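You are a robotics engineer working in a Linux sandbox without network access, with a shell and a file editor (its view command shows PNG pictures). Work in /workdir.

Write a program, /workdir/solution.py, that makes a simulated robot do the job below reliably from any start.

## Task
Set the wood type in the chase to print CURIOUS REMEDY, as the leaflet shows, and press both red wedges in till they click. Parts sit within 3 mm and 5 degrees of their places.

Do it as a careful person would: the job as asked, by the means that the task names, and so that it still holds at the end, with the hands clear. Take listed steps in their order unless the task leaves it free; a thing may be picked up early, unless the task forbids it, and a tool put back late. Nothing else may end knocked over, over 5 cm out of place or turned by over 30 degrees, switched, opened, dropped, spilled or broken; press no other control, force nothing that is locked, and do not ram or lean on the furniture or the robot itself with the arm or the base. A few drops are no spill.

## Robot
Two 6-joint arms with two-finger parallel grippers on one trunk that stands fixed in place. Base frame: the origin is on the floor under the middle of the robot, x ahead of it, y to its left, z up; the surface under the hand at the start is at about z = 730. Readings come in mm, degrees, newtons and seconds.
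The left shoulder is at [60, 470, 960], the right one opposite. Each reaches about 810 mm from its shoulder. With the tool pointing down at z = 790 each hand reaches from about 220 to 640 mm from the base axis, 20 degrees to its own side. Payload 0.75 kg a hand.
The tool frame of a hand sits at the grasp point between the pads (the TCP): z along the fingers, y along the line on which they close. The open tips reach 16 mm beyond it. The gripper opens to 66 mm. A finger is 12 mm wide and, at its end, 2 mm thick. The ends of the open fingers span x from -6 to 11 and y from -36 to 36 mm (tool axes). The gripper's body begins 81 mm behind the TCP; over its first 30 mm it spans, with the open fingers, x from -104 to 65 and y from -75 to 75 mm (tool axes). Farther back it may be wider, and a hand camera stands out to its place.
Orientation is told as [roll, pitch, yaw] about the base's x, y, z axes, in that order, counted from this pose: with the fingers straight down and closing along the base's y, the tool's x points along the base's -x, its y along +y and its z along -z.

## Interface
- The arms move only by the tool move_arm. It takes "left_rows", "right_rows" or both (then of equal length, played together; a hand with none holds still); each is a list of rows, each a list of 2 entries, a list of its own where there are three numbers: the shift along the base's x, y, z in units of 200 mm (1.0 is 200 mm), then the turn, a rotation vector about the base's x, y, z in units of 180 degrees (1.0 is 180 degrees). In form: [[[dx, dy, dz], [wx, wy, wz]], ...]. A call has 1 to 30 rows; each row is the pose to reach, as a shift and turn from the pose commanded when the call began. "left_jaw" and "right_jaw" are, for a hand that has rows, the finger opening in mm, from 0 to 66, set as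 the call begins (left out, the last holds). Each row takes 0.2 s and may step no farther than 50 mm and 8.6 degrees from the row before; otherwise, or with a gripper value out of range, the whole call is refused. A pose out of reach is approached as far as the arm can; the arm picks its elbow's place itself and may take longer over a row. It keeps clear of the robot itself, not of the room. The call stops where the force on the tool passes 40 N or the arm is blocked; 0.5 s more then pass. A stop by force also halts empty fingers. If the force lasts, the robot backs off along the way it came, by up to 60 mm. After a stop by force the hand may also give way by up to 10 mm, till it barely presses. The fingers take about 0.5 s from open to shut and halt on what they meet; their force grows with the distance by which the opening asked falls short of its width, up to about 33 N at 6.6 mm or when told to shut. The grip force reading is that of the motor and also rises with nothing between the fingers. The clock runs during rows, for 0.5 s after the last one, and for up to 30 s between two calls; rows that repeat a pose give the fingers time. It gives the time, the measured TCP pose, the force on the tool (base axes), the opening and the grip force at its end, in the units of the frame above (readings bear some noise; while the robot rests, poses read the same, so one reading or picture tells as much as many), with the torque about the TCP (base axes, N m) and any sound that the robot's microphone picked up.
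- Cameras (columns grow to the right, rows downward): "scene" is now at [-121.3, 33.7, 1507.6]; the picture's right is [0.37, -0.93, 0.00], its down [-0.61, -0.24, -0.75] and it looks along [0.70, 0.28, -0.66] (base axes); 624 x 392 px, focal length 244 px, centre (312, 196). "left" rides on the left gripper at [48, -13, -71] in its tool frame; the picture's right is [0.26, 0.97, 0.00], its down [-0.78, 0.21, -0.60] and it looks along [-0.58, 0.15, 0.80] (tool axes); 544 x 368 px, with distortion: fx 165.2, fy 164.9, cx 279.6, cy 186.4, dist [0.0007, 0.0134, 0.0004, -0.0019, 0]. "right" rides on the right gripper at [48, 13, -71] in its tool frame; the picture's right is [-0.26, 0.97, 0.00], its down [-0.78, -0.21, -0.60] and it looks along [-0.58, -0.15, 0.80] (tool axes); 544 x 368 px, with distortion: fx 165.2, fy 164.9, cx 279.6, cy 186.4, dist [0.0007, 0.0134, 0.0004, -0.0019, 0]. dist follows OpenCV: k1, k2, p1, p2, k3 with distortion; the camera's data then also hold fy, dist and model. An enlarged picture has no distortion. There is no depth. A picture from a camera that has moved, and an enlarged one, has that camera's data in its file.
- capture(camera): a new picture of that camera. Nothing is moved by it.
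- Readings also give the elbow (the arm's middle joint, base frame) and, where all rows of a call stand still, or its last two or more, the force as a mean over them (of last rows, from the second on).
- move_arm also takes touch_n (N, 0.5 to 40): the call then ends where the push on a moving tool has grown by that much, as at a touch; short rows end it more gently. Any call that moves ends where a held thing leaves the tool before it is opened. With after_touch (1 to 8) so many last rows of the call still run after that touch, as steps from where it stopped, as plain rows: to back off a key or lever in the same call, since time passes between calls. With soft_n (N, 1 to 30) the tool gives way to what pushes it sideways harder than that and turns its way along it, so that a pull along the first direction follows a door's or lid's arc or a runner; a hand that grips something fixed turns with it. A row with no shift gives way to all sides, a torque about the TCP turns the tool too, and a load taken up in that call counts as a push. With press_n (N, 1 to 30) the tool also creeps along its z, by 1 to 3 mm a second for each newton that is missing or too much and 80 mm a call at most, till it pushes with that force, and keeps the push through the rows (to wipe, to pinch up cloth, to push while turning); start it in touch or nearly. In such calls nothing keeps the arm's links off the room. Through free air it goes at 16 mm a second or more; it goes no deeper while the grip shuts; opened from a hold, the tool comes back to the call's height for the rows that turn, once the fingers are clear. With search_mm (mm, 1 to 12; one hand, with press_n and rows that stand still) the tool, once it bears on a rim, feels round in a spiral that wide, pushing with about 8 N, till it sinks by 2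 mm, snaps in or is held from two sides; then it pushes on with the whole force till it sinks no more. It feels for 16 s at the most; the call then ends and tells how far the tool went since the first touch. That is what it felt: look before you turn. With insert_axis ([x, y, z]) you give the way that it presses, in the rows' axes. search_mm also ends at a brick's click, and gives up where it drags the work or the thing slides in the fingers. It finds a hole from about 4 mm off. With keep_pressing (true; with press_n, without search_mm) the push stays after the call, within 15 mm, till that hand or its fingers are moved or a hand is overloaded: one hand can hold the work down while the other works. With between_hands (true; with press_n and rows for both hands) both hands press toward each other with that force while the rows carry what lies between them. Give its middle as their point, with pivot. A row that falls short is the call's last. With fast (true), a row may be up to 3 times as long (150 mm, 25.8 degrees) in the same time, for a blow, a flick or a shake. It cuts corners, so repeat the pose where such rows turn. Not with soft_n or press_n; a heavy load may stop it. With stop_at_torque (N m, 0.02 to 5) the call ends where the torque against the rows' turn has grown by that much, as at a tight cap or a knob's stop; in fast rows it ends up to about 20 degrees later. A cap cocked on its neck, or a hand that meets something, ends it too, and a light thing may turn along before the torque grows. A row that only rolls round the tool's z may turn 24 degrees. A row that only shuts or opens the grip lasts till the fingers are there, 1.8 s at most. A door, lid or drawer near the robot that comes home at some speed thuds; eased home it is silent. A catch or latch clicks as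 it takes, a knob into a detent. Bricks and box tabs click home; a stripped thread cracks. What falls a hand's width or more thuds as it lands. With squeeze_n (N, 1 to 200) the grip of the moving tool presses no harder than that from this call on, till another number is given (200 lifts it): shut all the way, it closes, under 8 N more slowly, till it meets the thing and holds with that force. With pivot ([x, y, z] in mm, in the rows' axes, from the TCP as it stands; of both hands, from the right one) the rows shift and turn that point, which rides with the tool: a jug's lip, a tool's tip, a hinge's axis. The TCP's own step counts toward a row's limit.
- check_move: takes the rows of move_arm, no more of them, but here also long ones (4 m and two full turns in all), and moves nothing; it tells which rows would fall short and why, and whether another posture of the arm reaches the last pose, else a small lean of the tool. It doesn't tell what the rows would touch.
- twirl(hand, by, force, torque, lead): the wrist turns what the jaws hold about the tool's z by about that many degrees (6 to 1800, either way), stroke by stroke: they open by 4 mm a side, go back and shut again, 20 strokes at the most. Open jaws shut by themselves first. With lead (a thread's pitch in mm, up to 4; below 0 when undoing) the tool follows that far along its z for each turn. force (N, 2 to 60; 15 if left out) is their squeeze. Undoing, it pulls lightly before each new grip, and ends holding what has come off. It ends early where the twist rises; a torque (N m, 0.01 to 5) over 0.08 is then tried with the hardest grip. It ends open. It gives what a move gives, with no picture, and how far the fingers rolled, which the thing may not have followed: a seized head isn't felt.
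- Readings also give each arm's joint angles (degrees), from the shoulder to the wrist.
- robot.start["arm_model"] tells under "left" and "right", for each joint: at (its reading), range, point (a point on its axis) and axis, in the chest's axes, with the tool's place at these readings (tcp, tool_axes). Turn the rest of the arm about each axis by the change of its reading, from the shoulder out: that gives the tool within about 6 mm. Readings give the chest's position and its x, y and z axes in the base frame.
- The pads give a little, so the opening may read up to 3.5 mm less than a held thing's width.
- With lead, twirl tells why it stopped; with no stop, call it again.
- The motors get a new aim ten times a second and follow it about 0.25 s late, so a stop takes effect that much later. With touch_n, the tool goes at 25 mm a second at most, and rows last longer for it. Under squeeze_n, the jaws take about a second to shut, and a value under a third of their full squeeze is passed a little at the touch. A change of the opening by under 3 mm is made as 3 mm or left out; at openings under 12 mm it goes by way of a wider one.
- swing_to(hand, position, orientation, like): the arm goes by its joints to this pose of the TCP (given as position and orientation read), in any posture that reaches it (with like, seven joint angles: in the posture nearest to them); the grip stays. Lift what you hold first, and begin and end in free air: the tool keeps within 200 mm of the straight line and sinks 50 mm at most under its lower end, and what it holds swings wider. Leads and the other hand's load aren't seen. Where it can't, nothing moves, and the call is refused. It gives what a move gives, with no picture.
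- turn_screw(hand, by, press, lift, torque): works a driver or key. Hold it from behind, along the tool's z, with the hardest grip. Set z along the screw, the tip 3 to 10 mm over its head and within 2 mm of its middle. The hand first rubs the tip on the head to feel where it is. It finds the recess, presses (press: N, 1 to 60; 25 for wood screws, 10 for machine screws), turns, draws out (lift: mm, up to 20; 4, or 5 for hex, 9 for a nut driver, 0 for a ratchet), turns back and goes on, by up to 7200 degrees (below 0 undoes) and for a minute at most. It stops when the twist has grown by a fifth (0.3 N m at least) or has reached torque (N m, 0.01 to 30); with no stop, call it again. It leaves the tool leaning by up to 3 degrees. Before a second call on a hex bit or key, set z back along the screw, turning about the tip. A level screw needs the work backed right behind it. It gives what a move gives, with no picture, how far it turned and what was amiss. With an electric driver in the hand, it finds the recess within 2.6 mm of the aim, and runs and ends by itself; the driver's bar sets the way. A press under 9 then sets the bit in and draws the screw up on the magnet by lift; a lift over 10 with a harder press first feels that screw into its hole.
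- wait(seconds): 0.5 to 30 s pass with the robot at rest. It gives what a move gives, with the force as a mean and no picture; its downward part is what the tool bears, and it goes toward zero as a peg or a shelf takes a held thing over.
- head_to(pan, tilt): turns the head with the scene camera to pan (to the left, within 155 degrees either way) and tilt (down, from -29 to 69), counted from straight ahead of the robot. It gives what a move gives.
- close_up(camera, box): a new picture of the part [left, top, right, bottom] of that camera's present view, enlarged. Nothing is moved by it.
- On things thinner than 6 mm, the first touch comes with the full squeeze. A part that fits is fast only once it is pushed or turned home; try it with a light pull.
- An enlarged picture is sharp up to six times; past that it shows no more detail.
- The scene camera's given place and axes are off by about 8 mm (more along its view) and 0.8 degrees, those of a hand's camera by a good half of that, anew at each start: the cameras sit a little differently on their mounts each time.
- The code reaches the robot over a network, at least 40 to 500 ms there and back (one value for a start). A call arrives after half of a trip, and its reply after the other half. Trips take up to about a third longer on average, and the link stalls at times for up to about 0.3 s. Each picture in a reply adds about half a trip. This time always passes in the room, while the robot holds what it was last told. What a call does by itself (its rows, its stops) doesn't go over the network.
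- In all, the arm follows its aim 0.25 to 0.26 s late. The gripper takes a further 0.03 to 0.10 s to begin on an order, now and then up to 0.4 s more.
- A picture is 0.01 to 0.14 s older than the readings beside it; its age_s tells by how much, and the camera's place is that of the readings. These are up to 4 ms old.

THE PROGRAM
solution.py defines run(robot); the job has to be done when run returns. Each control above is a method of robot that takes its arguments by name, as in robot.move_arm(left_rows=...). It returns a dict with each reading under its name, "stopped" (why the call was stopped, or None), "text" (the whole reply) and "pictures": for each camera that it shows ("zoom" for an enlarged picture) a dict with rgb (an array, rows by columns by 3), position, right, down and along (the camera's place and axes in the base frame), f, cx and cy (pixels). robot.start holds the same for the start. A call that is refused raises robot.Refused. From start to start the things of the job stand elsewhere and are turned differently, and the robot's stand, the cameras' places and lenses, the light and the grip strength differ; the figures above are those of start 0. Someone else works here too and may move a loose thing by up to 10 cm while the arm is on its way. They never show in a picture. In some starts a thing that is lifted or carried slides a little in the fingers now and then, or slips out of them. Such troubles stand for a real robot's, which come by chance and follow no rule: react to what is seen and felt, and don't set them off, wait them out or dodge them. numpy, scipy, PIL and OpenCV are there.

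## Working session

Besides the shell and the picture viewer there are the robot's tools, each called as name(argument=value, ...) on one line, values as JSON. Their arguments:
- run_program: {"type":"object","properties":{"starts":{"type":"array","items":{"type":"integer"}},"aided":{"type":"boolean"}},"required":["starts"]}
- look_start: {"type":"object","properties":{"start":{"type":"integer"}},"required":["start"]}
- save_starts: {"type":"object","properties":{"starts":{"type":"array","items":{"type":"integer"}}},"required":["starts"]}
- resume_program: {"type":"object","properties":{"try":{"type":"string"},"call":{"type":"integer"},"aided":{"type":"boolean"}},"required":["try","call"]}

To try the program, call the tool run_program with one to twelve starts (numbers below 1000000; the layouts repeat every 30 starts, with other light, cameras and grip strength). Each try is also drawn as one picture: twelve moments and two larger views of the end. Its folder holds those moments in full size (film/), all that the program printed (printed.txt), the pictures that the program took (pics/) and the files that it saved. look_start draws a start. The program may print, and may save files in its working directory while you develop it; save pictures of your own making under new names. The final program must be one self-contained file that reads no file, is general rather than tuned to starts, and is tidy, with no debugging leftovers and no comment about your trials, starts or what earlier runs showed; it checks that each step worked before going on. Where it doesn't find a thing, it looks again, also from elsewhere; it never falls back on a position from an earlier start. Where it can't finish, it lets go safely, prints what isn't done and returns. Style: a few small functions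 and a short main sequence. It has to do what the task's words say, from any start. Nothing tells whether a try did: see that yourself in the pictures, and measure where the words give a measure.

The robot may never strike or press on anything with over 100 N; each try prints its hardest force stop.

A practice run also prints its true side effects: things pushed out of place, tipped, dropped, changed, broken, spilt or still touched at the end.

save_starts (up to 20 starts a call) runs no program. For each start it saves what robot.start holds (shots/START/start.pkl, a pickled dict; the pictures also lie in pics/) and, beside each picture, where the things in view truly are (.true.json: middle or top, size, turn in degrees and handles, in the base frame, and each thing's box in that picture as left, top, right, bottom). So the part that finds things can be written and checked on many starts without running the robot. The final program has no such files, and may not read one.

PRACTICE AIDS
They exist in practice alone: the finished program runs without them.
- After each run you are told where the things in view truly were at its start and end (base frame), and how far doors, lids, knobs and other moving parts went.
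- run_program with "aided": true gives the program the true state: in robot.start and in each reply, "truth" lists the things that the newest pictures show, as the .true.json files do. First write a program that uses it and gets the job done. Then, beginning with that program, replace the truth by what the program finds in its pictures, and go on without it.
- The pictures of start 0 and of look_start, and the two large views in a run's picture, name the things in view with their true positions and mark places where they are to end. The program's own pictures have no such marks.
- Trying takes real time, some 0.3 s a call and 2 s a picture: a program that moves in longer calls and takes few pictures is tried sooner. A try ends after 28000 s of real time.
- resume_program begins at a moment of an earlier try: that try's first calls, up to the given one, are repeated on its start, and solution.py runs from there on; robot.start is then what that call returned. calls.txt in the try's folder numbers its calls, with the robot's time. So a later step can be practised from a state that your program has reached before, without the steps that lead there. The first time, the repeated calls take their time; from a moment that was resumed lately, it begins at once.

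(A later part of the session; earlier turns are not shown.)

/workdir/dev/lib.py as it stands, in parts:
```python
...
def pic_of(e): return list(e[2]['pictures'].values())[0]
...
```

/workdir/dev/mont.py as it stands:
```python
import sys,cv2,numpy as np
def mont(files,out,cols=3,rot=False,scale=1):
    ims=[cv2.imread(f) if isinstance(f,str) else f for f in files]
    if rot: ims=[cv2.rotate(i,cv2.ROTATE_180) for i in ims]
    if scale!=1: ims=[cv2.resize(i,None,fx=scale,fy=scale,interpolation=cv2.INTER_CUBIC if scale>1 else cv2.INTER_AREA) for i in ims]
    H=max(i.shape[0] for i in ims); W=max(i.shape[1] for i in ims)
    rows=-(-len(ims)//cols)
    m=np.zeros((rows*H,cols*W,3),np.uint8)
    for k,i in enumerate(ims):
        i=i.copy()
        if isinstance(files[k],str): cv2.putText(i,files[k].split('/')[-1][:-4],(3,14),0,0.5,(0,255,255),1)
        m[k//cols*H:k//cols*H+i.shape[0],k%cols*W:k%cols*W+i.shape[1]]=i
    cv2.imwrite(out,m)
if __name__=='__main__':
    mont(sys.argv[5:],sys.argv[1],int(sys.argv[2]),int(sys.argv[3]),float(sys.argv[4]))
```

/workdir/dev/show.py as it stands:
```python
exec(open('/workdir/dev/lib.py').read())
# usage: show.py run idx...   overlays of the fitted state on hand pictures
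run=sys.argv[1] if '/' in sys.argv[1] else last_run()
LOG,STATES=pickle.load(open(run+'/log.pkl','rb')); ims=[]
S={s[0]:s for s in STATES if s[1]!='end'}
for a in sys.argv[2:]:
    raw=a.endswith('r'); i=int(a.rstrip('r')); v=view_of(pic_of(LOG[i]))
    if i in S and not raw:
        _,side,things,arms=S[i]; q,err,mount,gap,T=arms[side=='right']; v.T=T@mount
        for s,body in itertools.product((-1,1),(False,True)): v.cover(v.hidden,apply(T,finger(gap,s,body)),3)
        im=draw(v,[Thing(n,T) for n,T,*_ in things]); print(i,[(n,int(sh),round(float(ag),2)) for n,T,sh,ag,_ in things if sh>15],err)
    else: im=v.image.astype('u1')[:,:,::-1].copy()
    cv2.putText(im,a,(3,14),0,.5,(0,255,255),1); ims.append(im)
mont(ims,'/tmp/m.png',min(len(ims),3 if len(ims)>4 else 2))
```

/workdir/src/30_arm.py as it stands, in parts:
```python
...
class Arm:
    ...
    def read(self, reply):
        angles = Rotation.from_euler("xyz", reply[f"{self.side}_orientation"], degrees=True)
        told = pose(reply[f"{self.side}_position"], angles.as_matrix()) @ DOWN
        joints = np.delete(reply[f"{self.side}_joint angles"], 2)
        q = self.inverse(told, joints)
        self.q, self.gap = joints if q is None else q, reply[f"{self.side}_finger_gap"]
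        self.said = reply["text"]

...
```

run_program(starts=[3,4,5,6], aided=true)

```text
start 3: the program ran to its end; ended at 176 s after 72 calls; force stops 0; side effects: none; picture: runs/020_start3/film.png
truly, at the start (base frame, mm): spacing bar middle [625.0, 195.0, 747.0], turned -89.0 degrees; star type block middle [606.0, 365.0, 753.0], turned 85.0 degrees; letter c block middle [528.0, 15.0, 753.0], turned -88.0 degrees; letter u block middle [450.0, 15.0, 753.0], turned -92.0 degrees; letter r block middle [528.0, -51.0, 753.0], turned -83.0 degrees; letter i block middle [606.0, 431.0, 753.0], turned -94.0 degrees; letter o block middle [528.0, 497.0, 753.0], turned -97.0 degrees; letter u block middle [450.0, 365.0, 753.0], turned -92.0 degrees; letter s block middle [450.0, -51.0, 753.0], turned 97.0 degrees; letter r block middle [528.0, 431.0, 753.0], turned -84.0 degrees; letter e block middle [450.0, 431.0, 753.0], turned 85.0 degrees; letter m block middle [606.0, 15.0, 753.0], turned -91.0 degrees; letter e block middle [528.0, -117.0, 753.0], turned -83.0 degrees; letter d block middle [450.0, 497.0, 753.0], turned 96.0 degrees; letter y block middle [450.0, -117.0, 753.0], turned -88.0 degrees; cog type block middle [528.0, 365.0, 753.0], turned -88.0 degrees
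truly, at the end (base frame, mm): spacing bar middle [494.0, 190.0, 753.0], turned -90.0 degrees; star type block middle [523.0, 96.0, 759.0], turned 90.0 degrees; letter c block middle [528.0, 15.0, 753.0], turned -88.0 degrees; letter u block middle [450.0, 15.0, 753.0], turned -92.0 degrees; letter r block middle [528.0, -51.0, 753.0], turned -83.0 degrees; letter i block middle [606.0, 431.0, 753.0], turned -94.0 degrees; letter o block middle [528.0, 497.0, 753.0], turned -97.0 degrees; letter u block middle [450.0, 365.0, 753.0], turned -92.0 degrees; letter s block middle [450.0, -51.0, 753.0], turned 97.0 degrees; letter r block middle [528.0, 431.0, 753.0], turned -84.0 degrees; letter e block middle [450.0, 431.0, 753.0], turned 85.0 degrees; letter m block middle [606.0, 15.0, 753.0], turned -91.0 degrees; letter e block middle [528.0, -117.0, 753.0], turned -83.0 degrees; letter d block middle [450.0, 497.0, 753.0], turned 96.0 degrees; letter y block middle [450.0, -117.0, 753.0], turned -88.0 degrees; cog type block middle [528.0, 365.0, 753.0], turned -88.0 degrees

start 4: the program ran to its end; ended at 173 s after 80 calls; force stops 0; side effects: none; picture: runs/020_start4/film.png
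truly, at the start (base frame, mm): spacing bar middle [625.0, 195.0, 747.0], turned -89.0 degrees; star type block middle [606.0, 365.0, 753.0], turned 85.0 degrees; letter c block middle [528.0, 15.0, 753.0], turned -88.0 degrees; letter u block middle [450.0, 15.0, 753.0], turned -92.0 degrees; letter r block middle [528.0, -51.0, 753.0], turned -83.0 degrees; letter i block middle [606.0, 431.0, 753.0], turned -94.0 degrees; letter o block middle [528.0, 497.0, 753.0], turned -97.0 degrees; letter u block middle [450.0, 365.0, 753.0], turned -92.0 degrees; letter s block middle [450.0, -51.0, 753.0], turned 97.0 degrees; letter r block middle [528.0, 431.0, 753.0], turned -84.0 degrees; letter e block middle [450.0, 431.0, 753.0], turned 85.0 degrees; letter m block middle [606.0, 15.0, 753.0], turned -91.0 degrees; letter e block middle [528.0, -117.0, 753.0], turned -83.0 degrees; letter d block middle [450.0, 497.0, 753.0], turned 96.0 degrees; letter y block middle [450.0, -117.0, 753.0], turned -88.0 degrees; cog type block middle [528.0, 365.0, 753.0], turned -88.0 degrees
truly, at the end (base frame, mm): spacing bar middle [494.0, 190.0, 753.0], turned -90.0 degrees; star type block middle [523.0, 96.0, 759.0], turned 90.0 degrees; letter c block middle [528.0, 15.0, 753.0], turned -88.0 degrees; letter u block middle [450.0, 15.0, 753.0], turned -92.0 degrees; letter r block middle [528.0, -51.0, 753.0], turned -83.0 degrees; letter i block middle [606.0, 431.0, 753.0], turned -94.0 degrees; letter o block middle [528.0, 497.0, 753.0], turned -97.0 degrees; letter u block middle [450.0, 365.0, 753.0], turned -92.0 degrees; letter s block middle [450.0, -51.0, 753.0], turned 97.0 degrees; letter r block middle [528.0, 431.0, 753.0], turned -84.0 degrees;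 letter e block middle [450.0, 431.0, 753.0], turned 85.0 degrees; letter m block middle [606.0, 15.0, 753.0], turned -91.0 degrees; letter e block middle [528.0, -117.0, 753.0], turned -83.0 degrees; letter d block middle [450.0, 497.0, 753.0], turned 96.0 degrees; letter y block middle [450.0, -117.0, 753.0], turned -88.0 degrees; cog type block middle [528.0, 365.0, 753.0], turned -88.0 degrees

start 5: the program ran to its end; ended at 110 s after 46 calls; force stops 0; side effects: none; picture: runs/020_start5/film.png
truly, at the start (base frame, mm): spacing bar middle [625.0, 195.0, 747.0], turned -89.0 degrees; star type block middle [606.0, 365.0, 753.0], turned 85.0 degrees; letter c block middle [528.0, 15.0, 753.0], turned -88.0 degrees; letter u block middle [450.0, 15.0, 753.0], turned -92.0 degrees; letter r block middle [528.0, -51.0, 753.0], turned -83.0 degrees; letter i block middle [606.0, 431.0, 753.0], turned -94.0 degrees; letter o block middle [528.0, 497.0, 753.0], turned -97.0 degrees; letter u block middle [450.0, 365.0, 753.0], turned -92.0 degrees; letter s block middle [450.0, -51.0, 753.0], turned 97.0 degrees; letter r block middle [528.0, 431.0, 753.0], turned -84.0 degrees; letter e block middle [450.0, 431.0, 753.0], turned 85.0 degrees; letter m block middle [606.0, 15.0, 753.0], turned -91.0 degrees; letter e block middle [528.0, -117.0, 753.0], turned -83.0 degrees; letter d block middle [450.0, 497.0, 753.0], turned 96.0 degrees; letter y block middle [450.0, -117.0, 753.0], turned -88.0 degrees; cog type block middle [528.0, 365.0, 753.0], turned -88.0 degrees
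truly, at the end (base frame, mm): spacing bar middle [495.0, 190.0, 753.0], turned -90.0 degrees; star type block middle [524.0, 96.0, 759.0], turned 90.0 degrees; letter c block middle [528.0, 15.0, 753.0], turned -88.0 degrees; letter u block middle [450.0, 15.0, 753.0], turned -92.0 degrees; letter r block middle [528.0, -51.0, 753.0], turned -83.0 degrees; letter i block middle [606.0, 431.0, 753.0], turned -94.0 degrees; letter o block middle [528.0, 497.0, 753.0], turned -97.0 degrees; letter u block middle [450.0, 365.0, 753.0], turned -92.0 degrees; letter s block middle [450.0, -51.0, 753.0], turned 97.0 degrees; letter r block middle [528.0, 431.0, 753.0], turned -84.0 degrees; letter e block middle [450.0, 431.0, 753.0], turned 85.0 degrees; letter m block middle [606.0, 15.0, 753.0], turned -91.0 degrees; letter e block middle [528.0, -117.0, 753.0], turned -83.0 degrees; letter d block middle [450.0, 497.0, 753.0], turned 96.0 degrees; letter y block middle [450.0, -117.0, 753.0], turned -88.0 degrees; cog type block middle [528.0, 365.0, 753.0], turned -88.0 degrees
CRASH de)
    ~~~~~~~~^^^^^^^^^^^^^^^^^^^^^^^^^^^^^^^^^^^^^^^^^
  File "solution.py", line 1035, in set_part
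    pick(bench, leg)
    ~~~~^^^^^^^^^^^^
  File "solution.py", line 917, in pick
    raise Mishap(f"the fingers do not hold the {thing.name}")
<run_path>.Mishap: the fingers do not hold the wedge

start 6: the program ran to its end; ended at 157 s after 70 calls; force stops 0; side effects: none; picture: runs/020_start6/film.png
truly, at the start (base frame, mm): spacing bar middle [625.0, 195.0, 747.0], turned -89.0 degrees; star type block middle [606.0, 365.0, 753.0], turned 85.0 degrees; letter c block middle [528.0, 15.0, 753.0], turned -88.0 degrees; letter u block middle [450.0, 15.0, 753.0], turned -92.0 degrees; letter r block middle [528.0, -51.0, 753.0], turned -83.0 degrees; letter i block middle [606.0, 431.0, 753.0], turned -94.0 degrees; letter o block middle [528.0, 497.0, 753.0], turned -97.0 degrees; letter u block middle [450.0, 365.0, 753.0], turned -92.0 degrees; letter s block middle [450.0, -51.0, 753.0], turned 97.0 degrees; letter r block middle [528.0, 431.0, 753.0], turned -84.0 degrees; letter e block middle [450.0, 431.0, 753.0], turned 85.0 degrees; letter m block middle [606.0, 15.0, 753.0], turned -91.0 degrees; letter e block middle [528.0, -117.0, 753.0], turned -83.0 degrees; letter d block middle [450.0, 497.0, 753.0], turned 96.0 degrees; letter y block middle [450.0, -117.0, 753.0], turned -88.0 degrees; cog type block middle [528.0, 365.0, 753.0], turned -88.0 degrees
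truly, at the end (base frame, mm): spacing bar middle [494.0, 189.0, 753.0], turned -90.0 degrees; star type block middle [522.0, 96.0, 759.0], turned 90.0 degrees; letter c block middle [528.0, 15.0, 753.0], turned -88.0 degrees; letter u block middle [450.0, 15.0, 753.0], turned -92.0 degrees; letter r block middle [528.0, -51.0, 753.0], turned -83.0 degrees; letter i block middle [606.0, 431.0, 753.0], turned -94.0 degrees; letter o block middle [528.0, 497.0, 753.0], turned -97.0 degrees; letter u block middle [450.0, 365.0, 753.0], turned -92.0 degrees; letter s block middle [450.0, -51.0, 753.0], turned 97.0 degrees; letter r block middle [528.0, 431.0, 753.0], turned -84.0 degrees; letter e block middle [450.0, 431.0, 753.0], turned 85.0 degrees; letter m block middle [606.0, 15.0, 753.0], turned -91.0 degrees; letter e block middle [528.0, -117.0, 753.0], turned -83.0 degrees; letter d block middle [450.0, 497.0, 753.0], turned 96.0 degrees; letter y block middle [450.0, -117.0, 753.0], turned -88.0 degrees; cog type block middle [528.0, 365.0, 753.0], turned -88.0 degrees
```

```bash
cd /workdir; for d in $(ls -d runs/* | tail -4); do echo $d; stat -c %y $d/notes.txt; grep -v -E "find|lifted|down|^  File|^    " $d/notes.txt; done
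```

```text
runs/020_start3
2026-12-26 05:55:54.610678987 +0000
   3 fingers 0.92
   6 fingers 0.98
  14 missing []
  14 LEG bar left 4.63 [636.2 187.6 740.9] -> [600.  225.  740.9] [ 0.1 -0.2 -1. ]
  24 put [ 0.1  0.5 -1.5  0.1  0.   0.4]
  26 stands [-0.5  1.1 -0.   0.  -0.   1. ] 0.78
  26 LEG bar left 0.76 [599.5 226.1 740.9] -> [506.4 183.3 746.8] [ 0.  -0.3 -1. ]
  33 grip [ 0.1  1.2 -1.   0.8 -1.1  0.2] 0.84
  34 near [  5.2   2.7  17.7  -0.1 -13.6   0. ]
  35 sunk [ -0.6  -1.2   7.2  -1.  -13.5   0.1]
  36 home [ 0.2  0.4  0.1  0.5 -0.3  0.1]
  38 left [0. 0. 0. 0. 0. 0.] 0.36
  41 head [-0.   0.8 -0.5 -0.3 -0.9 -0.1] 0.80
  41 LEG star left 0.16 [617.6 357.2 740.9] -> [534.4  89.3 746.8] [-0.  -0.2 -1. ]
  47 grip [-0.  -0.5  0.6 -1.4  0.1 -0.2] 0.83
  48 near [ 6.6  4.7 29.6 -0.5 -5.9 -0.2]
  49 sunk [ 0.6 10.8  0.8  0.2  0.6  0.7]
  50 home [ 0.2 -0.4  0.8 -0.9 -0.   0.7]
  52 left [-0.4 -0.1  1.  -0.2 -0.4  0.3] 0.81
  52 LEG wedge left 0.00 [624.5 486.9 740.9] -> [535.2 278.5 746.8] [-0. -0. -1.]
  60 grip [ 0.  -3.4 -0.3  0.7  0.1  0.1] 0.79
  61 near [ 5.5  0.7 27.9 -0.1 -5.7  0. ]
  62 sunk [-0.3  0.3  0.4 -0.5 -0.1  0.1]
  63 home [ 0.1 -0.6  0.9 -0.7  0.3  1. ]
  64 press 4 [ 0.6 -0.5  0.7 -0.2 -0.3 -0.1] ['left_wrist_force: [7.1, -2.7, 8.7]']
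  65 press 8 [ 0.7 -0.4  0.7  0.  -0.5 -0.1] ['left_wrist_force: [0.6, -0.6, 12.0]']
  66 press 12 [ 0.2  0.4 -1.4 -0.1  0.1 -0.1] ['left_wrist_force: [4.4, -1.3, 18.7]']
  67 press 16 [ 0.1  0.3 -1.5  0.  -0.1 -0.1] ['left_wrist_force: [12.7, -3.6, 13.3]']
  68 press 20 [-0.1  0.4 -1.5  0.   0.1  0.1] ['left_wrist_force: [7.3, -2.1, 19.2]']
  69 press 25 [-0.3  0.6 -3.  -0.1 -0.1  0.3] ['left_wrist_force: [11.1, -3.5, 23.0]']
  70 press 30 [-0.1  0.7 -4.1  0.  -0.5  0.1] ['left_wrist_force: [10.5, -3.1, 30.7]']
  72 left [-0.6  0.3  0.1 -0.3 -0.5  0.3] 0.87
cpu 39
runs/020_start4
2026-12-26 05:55:38.581523432 +0000
   3 fingers 0.94
   6 fingers 0.97
  14 missing []
  14 LEG bar left 4.69 [631.3 180.5 739.3] -> [501.5 176.9 745.2] [ 0.  -0.5 -0.9]
  17 MISHAP the bar is not where it was
  24 LEG bar left 8.01 [663.7 124.9 739.3] -> [600.  200.  739.3] [ 0.3 -0.3 -0.9]
  32 put [ 1.3 -0.5  2.8 -0.3 -0.4 -0.2]
  34 stands [-0.6 -0.2 -0.  -0.  -0.  -1.7] 0.81
  34 LEG bar left 0.02 [599.4 199.8 739.3] -> [501.5 176.9 745.2] [ 0. -0. -1.]
  43 grip [-0.  -0.6 -0.  -0.1  0.  -0.8] 0.95
  44 near [  4.6  -3.3  18.2   0.3 -13.8   0.1]
  45 sunk [ -0.4   1.9   7.5   0.6 -14.    0.2]
  46 home [ 0.2  2.  -0.4 -0.  -0.1  0.4]
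  48 left [ 0.1  0.3  0.4  0.2 -0.  -0.2] 0.92
  50 head [-0.1  0.9 -0.2 -0.2 -0.4 -0.2] 0.87
  50 LEG star left 0.16 [613.6 350.4 739.3] -> [528.9  82.8 745.2] [-0.  -0.2 -1. ]
  56 grip [ 0.1  0.5 -1.1 -0.7  0.3 -0.4] 0.69
  57 near [ 4.   7.  26.6  0.3 -4.9 -0.3]
  58 sunk [ 0.8 11.   0.7  0.9 -0.2  0.3]
  59 home [ 0.4 -1.2  1.  -1.   0.5  0.8]
  61 left [-0.2 -0.   1.1 -0.3 -0.2  0.4] 0.81
  61 LEG wedge left 0.00 [621.5 480.4 739.3] -> [530.9 272.  745.2] [ 0. -0. -1.]
  68 grip [-0.  -0.2 -0.7 -0.7  0.   0.1] 1.00
  69 near [ 4.5  2.  27.4  0.  -4.9 -0.3]
  70 sunk [-0.8  0.4  0.6  0.  -0.2  0.2]
  71 home [-0.5 -0.8  0.8 -0.7 -0.   0.5]
  72 press 4 [-0.2 -0.6  0.7 -0.3 -0.2  0.2] ['left_wrist_force: [-5.0, 2.1, 10.6]']
  73 press 8 [-0.3  0.1 -0.6  0.  -0.  -0.3] ['left_wrist_force: [-1.7, -0.5, 16.8]']
  74 press 12 [-0.3  0.3 -0.6  0.2 -0.2 -0.3] ['left_wrist_force: [2.3, -0.9, 15.5]']
  75 press 16 [-0.4  0.3 -1.9  0.4 -0.  -0.3] ['left_wrist_force: [-4.1, 1.2, 21.1]']
  76 press 20 [-0.4  0.3 -2.1  0.2 -0.4 -0.3] ['left_wrist_force: [6.2, -3.2, 18.2]']
  77 press 25 [-0.7  0.5 -3.3  0.2 -0.4 -0.2] ['left_wrist_force: [3.1, -1.8, 25.4]']
  78 press 30 [-0.7  0.6 -3.5  0.  -0.4 -0.3] ['left_wrist_force: [2.0, -1.2, 29.3]']
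  80 left [-0.   0.3  0.3 -0.2  0.  -0.1] 0.97
cpu 30
runs/020_start5
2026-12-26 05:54:43.497663893 +0000
   3 fingers 0.96
   6 fingers 0.90
  14 missing []
  14 LEG bar left 2.12 [627.5 201.9 741. ] -> [498.  197.7 746.9] [ 0.  -0.4 -0.9]
  23 grip [-0.1  1.1 -0.9  0.9 -0.  -0.4] 0.92
  24 near [  4.6  -3.   18.5   0.3 -13.8  -0.7]
  25 sunk [ -0.8   1.6   6.5   0.5 -14.1  -0.9]
  26 home [-0.4  1.4 -1.1  0.5 -0.3 -0.1]
  28 left [-0.1  0.6  0.4  0.  -0.3 -0.1] 0.97
  30 head [ 0.4  0.9 -0.2  0.  -1.9 -0.2] 0.55
  30 LEG star left 0.06 [610.3 372.4 741. ] -> [525.9 103.7 746.9] [-0.  -0.1 -1. ]
  36 grip [-0.   0.6 -1.6 -0.4  0.  -0.2] 0.73
  37 near [ 5.1  6.  28.9  0.1 -5.2 -0.1]
  38 sunk [ 0.4  9.  -0.   0.5  0.4 -0. ]
  39 home [ 0.5 -0.5  0.7 -0.5  0.5  0.7]
  41 left [ 0.4 -0.1  1.1 -0.4  0.   0.3] 0.80
  41 LEG wedge left 0.00 [616.4 502.1 741. ] -> [526.9 292.9 746.9] [ 0. -0. -1.]
  46 MISHAP the fingers do not hold the wedge
Traceback (most recent call last):
<run_path>.Mishap: the fingers do not hold the wedge

cpu 22
runs/020_start6
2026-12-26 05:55:41.038794899 +0000
   3 fingers 0.95
   6 fingers 0.92
  14 missing []
  14 LEG bar left 6.49 [645.2 182.6 740.9] -> [620.  200.  740.9] [ 0.2 -0.3 -1. ]
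  24 put [-0.3  0.3  0.3 -0.   0.2 -0. ]
  26 stands [-0.9 -0.   0.   0.  -0.   0.1] 0.91
  26 LEG bar left 0.18 [619.1 200.  740.9] -> [515.4 178.3 746.8] [ 0.  -0.2 -1. ]
  33 grip [-0.1 -0.3  2.5 -0.1  1.   0.6] 0.92
  34 near [  5.2  -2.4  18.3  -0.4 -14.3   0.1]
  35 sunk [ -0.5   0.7   7.8   0.7 -13.8  -0.7]
  36 home [-0.1  0.4 -0.2  0.5 -0.4 -0.5]
  38 left [ 0.2  0.4  0.3  0.3 -0.3  0. ] 0.95
  40 head [-0.2  0.9 -0.1 -0.1 -0.3 -0.1] 0.98
  40 LEG star left 0.19 [628.  352.9 740.9] -> [543.3  84.3 746.8] [-0.  -0.2 -1. ]
  46 grip [ 0.   0.1 -1.3 -1.3  0.  -0.1] 0.80
  47 near [ 5.2  6.2 25.9  0.1 -4.8 -0.1]
  48 sunk [ 0.8  9.1  0.4  0.5 -0.   0.4]
  49 home [ 0.1 -1.4  0.5 -0.8  0.6  0.8]
  51 left [-0.5 -0.3  0.8 -0.2 -0.3  0.2] 0.85
  51 LEG wedge left 0.00 [634.1 482.4 740.9] -> [544.3 273.5 746.8] [ 0. -0. -1.]
  58 grip [ 0.   1.6 -1.5  0.5 -0.1 -0. ] 0.98
  59 near [ 5.4  0.8 29.2  0.  -5.7  0.4]
  60 sunk [-0.1 -0.2  1.6 -0.2 -0.7 -0. ]
  61 home [ 0.7 -0.9  1.5 -0.5 -0.3  1. ]
  62 press 4 [ 0.5 -0.7  1.5 -0.1 -0.1 -0.2] ['left_wrist_force: [-7.2, 2.1, 10.2]']
  63 press 8 [ 0.4 -0.   0.7  0.  -0.1  0.1] ['left_wrist_force: [2.8, 0.7, 18.1]']
  64 press 12 [ 0.5 -0.   0.6  0.  -0.1  0.1] ['left_wrist_force: [-1.4, 0.7, 19.5]']
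  65 press 16 [ 0.7 -0.1 -1.  -0.1 -0.3 -0. ] ['left_wrist_force: [3.9, -1.7, 22.7]']
  66 press 20 [ 0.5  0.1 -1.  -0.1 -0.1 -0. ] ['left_wrist_force: [5.7, -1.7, 21.7]']
  67 press 25 [ 0.2  0.2 -1.6 -0.1 -0.1 -0. ] ['left_wrist_force: [1.1, -0.5, 25.6]']
  68 press 30 [ 0.1  0.3 -2.4  0.2 -0.1  0.1] ['left_wrist_force: [-5.0, 1.5, 31.1]']
  70 left [-0.   0.3  0.3 -0.3  0.   0.1] 0.88
cpu 24
```

```bash
cd /workdir; python3 - <<'E'
import pickle,glob
for d in sorted(glob.glob('runs/020*')):
    L,S=pickle.load(open(d+'/log.pkl','rb'))
    std=None
    for i,(n,k,r) in enumerate(L):
        extra=[l for l in r['text'].splitlines() if not l.startswith(('left','right','chest','head','time_s'))]
        if extra and n=='move_arm' or r.get('stopped'): print(d,i,n,extra,r.get('stopped'))
print([k for k in L[-2][2]])
E
tail -22 runs/020_start5/notes.txt | head -8
cat > /tmp/t.py <<'E'
exec(open('/workdir/dev/lib.py').read())
L,S=pickle.load(open('runs/020_start5/log.pkl','rb'))
ims=[pic_of(L[30])['rgb'][:,:,::-1]]
import subprocess
subprocess.run('python3 dev/show.py runs/020_start3 38; cp /tmp/m.png /tmp/a.png; python3 dev/show.py runs/020_start5 43',shell=True)
ims+=[cv2.imread(f)[:368,:544] for f in('/tmp/a.png','/tmp/m.png')]+[cv2.imread(sorted(glob.glob('runs/020_start5/film/*'))[-1])]
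mont([cv2.resize(i,(600,390)) for i in ims],'/tmp/m.png',2)
E
python3 /tmp/t.py
```

```text
runs/020_start3 66 move_arm ['heard: snap'] None
runs/020_start4 73 move_arm ['heard: snap'] None
runs/020_start6 63 move_arm ['heard: snap'] None
['stopped', 'text', 'time_s', 'left_position', 'left_orientation', 'left_wrist_force', 'left_wrist_torque', 'left_finger_gap', 'left_grasp_force', 'left_joint angles', 'left_elbow', 'right_position', 'right_orientation', 'right_wrist_force', 'right_wrist_torque', 'right_finger_gap', 'right_grasp_force', 'right_joint angles', 'right_elbow', "left joints allow a turn about the tool's z of", 'chest position', 'chest axes', 'head pan, tilt', 'truth', 'pictures']
  39 home [ 0.5 -0.5  0.7 -0.5  0.5  0.7]
  41 left [ 0.4 -0.1  1.1 -0.4  0.   0.3] 0.80
  41 LEG wedge left 0.00 [616.4 502.1 741. ] -> [526.9 292.9 746.9] [ 0. -0. -1.]
  44 find wedge 51 0.94
  45 down [ 0.6 -0.4  1.4 -0.3 -0.4 -0.5]
  46 lifted 0.00 [ 0.  -0.4  1.4 -0.3 -0.  -0. ]
  46 MISHAP the fingers do not hold the wedge
Traceback (most recent call last):
38 [('chase', 367, 0.71), ('bar', 262, 0.36)] [11.02 -3.05 -5.84 -1.18 -0.8   0.14 -0.23 -0.01  0.19  1.5  -0.5   0.76 -0.73 -0.29 -0.46  0.07 -0.27 -0.11]Traceback (most recent call last):
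  File "/workdir/dev/show.py", line 7, in <module>
    raw=a.endswith('r'); i=int(a.rstrip('r')); v=view_of(pic_of(LOG[i]))
                                                         ~~~~~~^^^^^^^^
  File "<string>", line 15, in pic_of
IndexError: list index out of range
```

View /tmp/m.png

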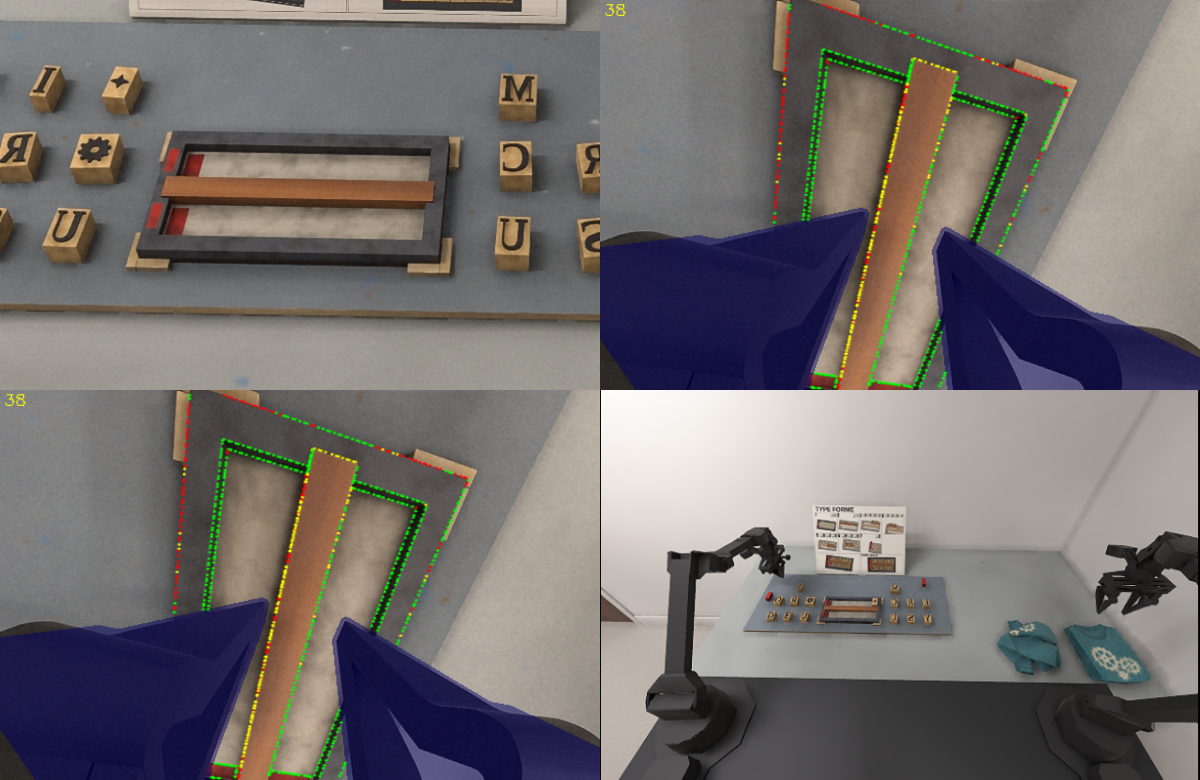

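```bash
cd /workdir && wc -l src/*.py && cat build.sh && cat src/10_head.py
```

```text
  159 src/10_head.py
  287 src/20_vision.py
  211 src/30_arm.py
  122 src/40_bench.py
  107 src/50_plan.py
  173 src/60_job.py
   39 src/90_dev.py
 1098 total
#!/bin/sh
cd /workdir && if [ "$1" = final ]; then cat src/[0-8]*.py > solution.py; else cat src/[0-9]*.py > solution.py; fi && python3 -m py_compile solution.py && rm -rf __pycache__
"""Sets CURIOUS REMEDY in wood type in the chase and locks both rows with the red wedges.

The parts are found by matching their known shapes with the pictures. Every picture from a hand
also corrects the model of that arm. Lengths are in mm and poses are 4 x 4 matrices.
"""
import itertools
from collections import namedtuple

import cv2
import numpy as np
from numpy.linalg import inv, norm
from scipy.linalg import block_diag
from scipy.ndimage import gaussian_filter1d
from scipy.spatial import ConvexHull
from scipy.spatial.transform import Rotation

# ---------------------------------------------------------------- the forme and its parts

# The leaflet's rows, each set from the right wall: the far one (+1), then the near one (-1).
ROWS = {1: ["star", *"CURIOUS"], -1: [*"REMEDY", "cog"]}

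# Each sort's width, and the outlines of its face in tenths of a mm (x runs up the letter).
SORTS = {
    "star": (20, """83,0 28,23 -1,83 -26,25 -82,-1 -27,-24 1,-82 25,-26"""),
    "cog": (32, """137,-11 131,-2 102,13 101,32 120,55 111,77 77,71 62,85 64,118 44,127 22,104 7,102
        -5,108 -19,133 -39,129 -42,97 -60,85 -93,97 -107,82 -91,53 -98,33 -132,24 -135,3 -105,-12
        -99,-31 -120,-58 -113,-76 -101,-78 -79,-71 -60,-86 -64,-117 -45,-128 -26,-111 0,-104 18,-134
        40,-128 42,-100 54,-87 64,-85 93,-98 107,-80 92,-53 97,-37 128,-25 | 43,12 41,-18 18,-40
        -14,-40 -33,-25 -39,-12 -37,6 -20,26 1,41 25,37"""),
    "C": (26, """138,-22 141,55 128,105 63,106 65,94 105,87 120,64 125,22 120,-4 93,-33 54,-48
        20,-54 -57,-48 -89,-35 -108,-21 -120,-3 -127,18 -126,55 -108,90 -62,96 -59,109 -129,109
        -145,53 -143,-23 -117,-67 -94,-85 -68,-98 -34,-108 25,-108 79,-93 107,-74 119,-60"""),
    "D": (26, """132,58 103,89 47,109 -30,110 -97,93 -129,65 -144,25 -144,-110 -132,-109 -122,-81
        114,-81 122,-85 131,-110 145,-109 145,13 | 122,-10 119,-22 98,-30 -83,-31 -121,-22 -126,11
        -118,30 -90,48 -36,57 27,56 64,51 91,41 116,19"""),
    "E": (24, """145,86 72,86 73,72 111,70 121,66 122,-4 108,-21 28,-22 22,-15 13,-15 12,36 42,42
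        45,55 9,57 -42,56 -41,44 -9,37 -10,-12 -28,-21 -106,-21 -105,-17 -124,-12 -122,76 -67,87
        -67,100 -144,97 -145,-100 -131,-98 -126,-79 -119,-72 121,-72 130,-99 145,-99"""),
    "I": (14, """145,50 131,50 124,24 -116,24 -125,29 -132,51 -145,48 -145,-50 -132,-49 -124,-24
        -42,-23 121,-23 128,-31 131,-50 145,-50"""),
    "M": (32, """141,139 127,138 122,112 -104,112 -126,121 -131,139 -145,141 -146,42 -135,42 -124,69
        36,67 47,56 12,39 -144,-9 -144,-18 45,-77 44,-89 11,-94 -117,-94 -125,-90 -132,-69 -145,-67
        -145,-137 -133,-136 -128,-116 -110,-111 94,-112 116,-116 128,-136 139,-136 140,-59 -48,1
        138,61"""),
    "O": (26, """146,11 133,54 118,74 97,90 43,108 -31,109 -83,97 -120,72 -142,35 -146,-15 -132,-59
        -101,-90 -40,-110 36,-110 88,-97 124,-70 138,-44 | 129,9 123,-23 110,-39 80,-53 42,-58
        -37,-59 -81,-51 -103,-40 -118,-28 -123,-2 -116,17 -82,51 -28,59 49,58 83,52 110,40
        120,30"""),
    "R": (26, """144,-110 143,13 133,41 119,59 89,73 43,74 8,63 -16,34 -121,86 -131,109 -145,110
        -145,46 -18,-12 -20,-37 -121,-38 -131,-11 -145,-12 -145,-108 -130,-108 -125,-92 -108,-84
        97,-84 124,-89 132,-109 | 122,3 121,-37 6,-38 1,-34 3,6 28,26 87,30 110,21"""),
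    "S": (26, """134,90 69,89 70,70 101,63 112,55 124,22 123,-6 111,-33 100,-45 73,-54 50,-34 24,50
        9,73 -5,90 -31,106 -51,110 -83,108 -103,100 -128,73 -143,31 -143,-50 -130,-109 -57,-109
        -55,-91 -99,-80 -112,-63 -122,-35 -125,13 -118,32 -106,52 -81,59 -63,59 -44,46 -31,19 -4,-62
        17,-90 55,-108 88,-105 117,-91 137,-60 144,-20 143,42"""),
    "U": (26, """144,109 135,110 129,90 122,85 -67,85 -112,71 -136,43 -144,18 -144,-18 -133,-48
        -107,-72 -80,-82 -55,-85 107,-85 123,-89 132,-109 144,-109 144,-8 131,-10 126,-33 120,-37
        -62,-36 -86,-30 -104,-19 -115,-1 -115,16 -98,49 -65,68 114,68 127,61 131,38 143,38"""),
    "Y": (26, """144,110 133,108 129,90 110,82 -31,26 -122,26 -130,59 -145,60 -145,-54 -132,-54
        -109,-21 -27,-21 98,-73 119,-79 131,-109 144,-111 144,-4 135,-5 128,-28 116,-29 30,5 15,16
        35,34 100,58 122,59 131,42 143,42"""),
}
SYMMETRIC = {"star", "cog", "I", "O", "bar", "wedge"}  # the same after half a turn
BODY, RELIEF = 20.3, 2.5  # heights of a block and of the face on it
INNER_X, INNER_Y, WALL, FLOOR, RIM = 46.75, 103.85, 14.05, 5.9, 15.85  # the chase
ROW_X = 28.4  # from the middle of the chase to the middle of a row
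TABLE = 730.0

BOARD, IRON, STONE = (108, 118, 132), (72, 72, 80), (170, 162, 150)
WOOD, BROWN, RED = (205, 165, 110), (150, 92, 52), (150, 45, 42)
INK, BLACK = (48, 46, 50), (35, 35, 35)


class Mishap(Exception):
    """A step did not work out."""


# ---------------------------------------------------------------- poses and shapes

def pose(position=(0, 0, 0), rotation=np.eye(3)):
    T = np.eye(4)
    T[:3, :3], T[:3, 3] = rotation, position
    return T


def turn(x=0, y=0, z=0):
    """The pose turned by this rotation vector, in degrees."""
    return pose(rotation=Rotation.from_rotvec([x, y, z], degrees=True).as_matrix())


def shift(x=0, y=0, z=0):
    return pose((x, y, z))


def apply(T, points):
    return np.asarray(points) @ T[:3, :3].T + T[:3, 3]


def nudge(T, step):
    """T shifted by step[:3] and turned about its own origin by step[3:] / 100 rad."""
    return pose(T[:3, 3] + step[:3], Rotation.from_rotvec(step[3:] / 100).as_matrix() @ T[:3, :3])


def between(A, B):
    """The nudge that takes A to B."""
    spin = Rotation.from_matrix(B[:3, :3] @ A[:3, :3].T).as_rotvec()
    return np.r_[B[:3, 3] - A[:3, 3], 100 * spin]


def box(xs, ys, zs):
    return np.array(list(itertools.product(xs, ys, zs)), float)


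class Shape:
    """Coloured convex solids, perhaps with a raised face, and points along all their edges."""

    def __init__(self, solids, face=""):
        self.solids, edges = [], []
        for corners, colour in solids:
            planes = np.unique(ConvexHull(corners).equations.round(5) + 0.0, axis=0)
            touches = abs(corners @ planes[:, :3].T + planes[:, 3]) < 0.01
            edges += [(corners[i], corners[j], False)
                      for i, j in itertools.combinations(range(len(corners)), 2)
                      if (touches[i] & touches[j]).sum() > 1]
            self.solids.append((planes, np.array(colour, float)))
        self.loops = [np.array([[*p.split(","), 10 * BODY] for p in loop.split()], float) / 10
                      for loop in face.split("|") if loop]
        edges += [(a, b, True) for loop in self.loops for a, b in zip(loop, np.roll(loop, -1, 0))]
        counts = [int(norm(b - a)) + 1 for a, b, _ in edges]
        rows = np.array([[*a + (b - a) * (i + 0.5) / count, *(b - a) / count, inked]
                         for (a, b, inked), count in zip(edges, counts) for i in range(count)])
        self.points, self.tangents, self.inked = rows[:, :3], rows[:, 3:6], rows[:, 6] > 0
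        self.corners = np.vstack([corners for corners, _ in solids])
        self.size = np.ptp(self.corners, axis=0)
        self.radius = norm(self.size) / 2


def chase_shape():
    x, y = INNER_X + WALL, INNER_Y + WALL
    solids = [(box((-x, x), (-y, y), (0, FLOOR - 0.1)), IRON),
              (box((1 - x, x - 1), (1 - y, y - 1), (FLOOR - 1, FLOOR)), STONE)]
    for s in (-1, 1):
        solids += [(box((s * INNER_X, s * x), (-y, y), (FLOOR, RIM)), IRON),
                   (box((-10.35, 10.35), (s * (INNER_Y + 6.4), s * y), (FLOOR, RIM)), IRON),
                   (box((s * 10.35, s * INNER_X), (INNER_Y, y), (FLOOR, RIM)), IRON),
                   (box((s * 10.35, s * INNER_X), (-INNER_Y, -y), (FLOOR, RIM)), IRON),
                   (box((s * 12.4, s * 44.4), (88.6, 103.1), (FLOOR, FLOOR + 0.05)), RED),
                   (box((s * 16.3, s * 40.5), (106.8, 114.9), (RIM, RIM + 0.05)), RED)]
    return Shape(solids)


SHAPES = {name: Shape([(box((-18, 18), (-width / 2, width / 2), (0, BODY)), WOOD)], face)
          for name, (width, face) in SORTS.items()}
SHAPES["bar"] = Shape([(box((-10, 10), (-109.9, 109.9), (0, 12)), BROWN)])
SHAPES["wedge"] = Shape([(np.vstack([box((-17.65, 17.65), (-4.7, 4.7), (0,)),
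                                     box((-17.65, 17.65), (-8, 8), (7.75, 20.7))]), RED)])
SHAPES["chase"] = chase_shape()
```

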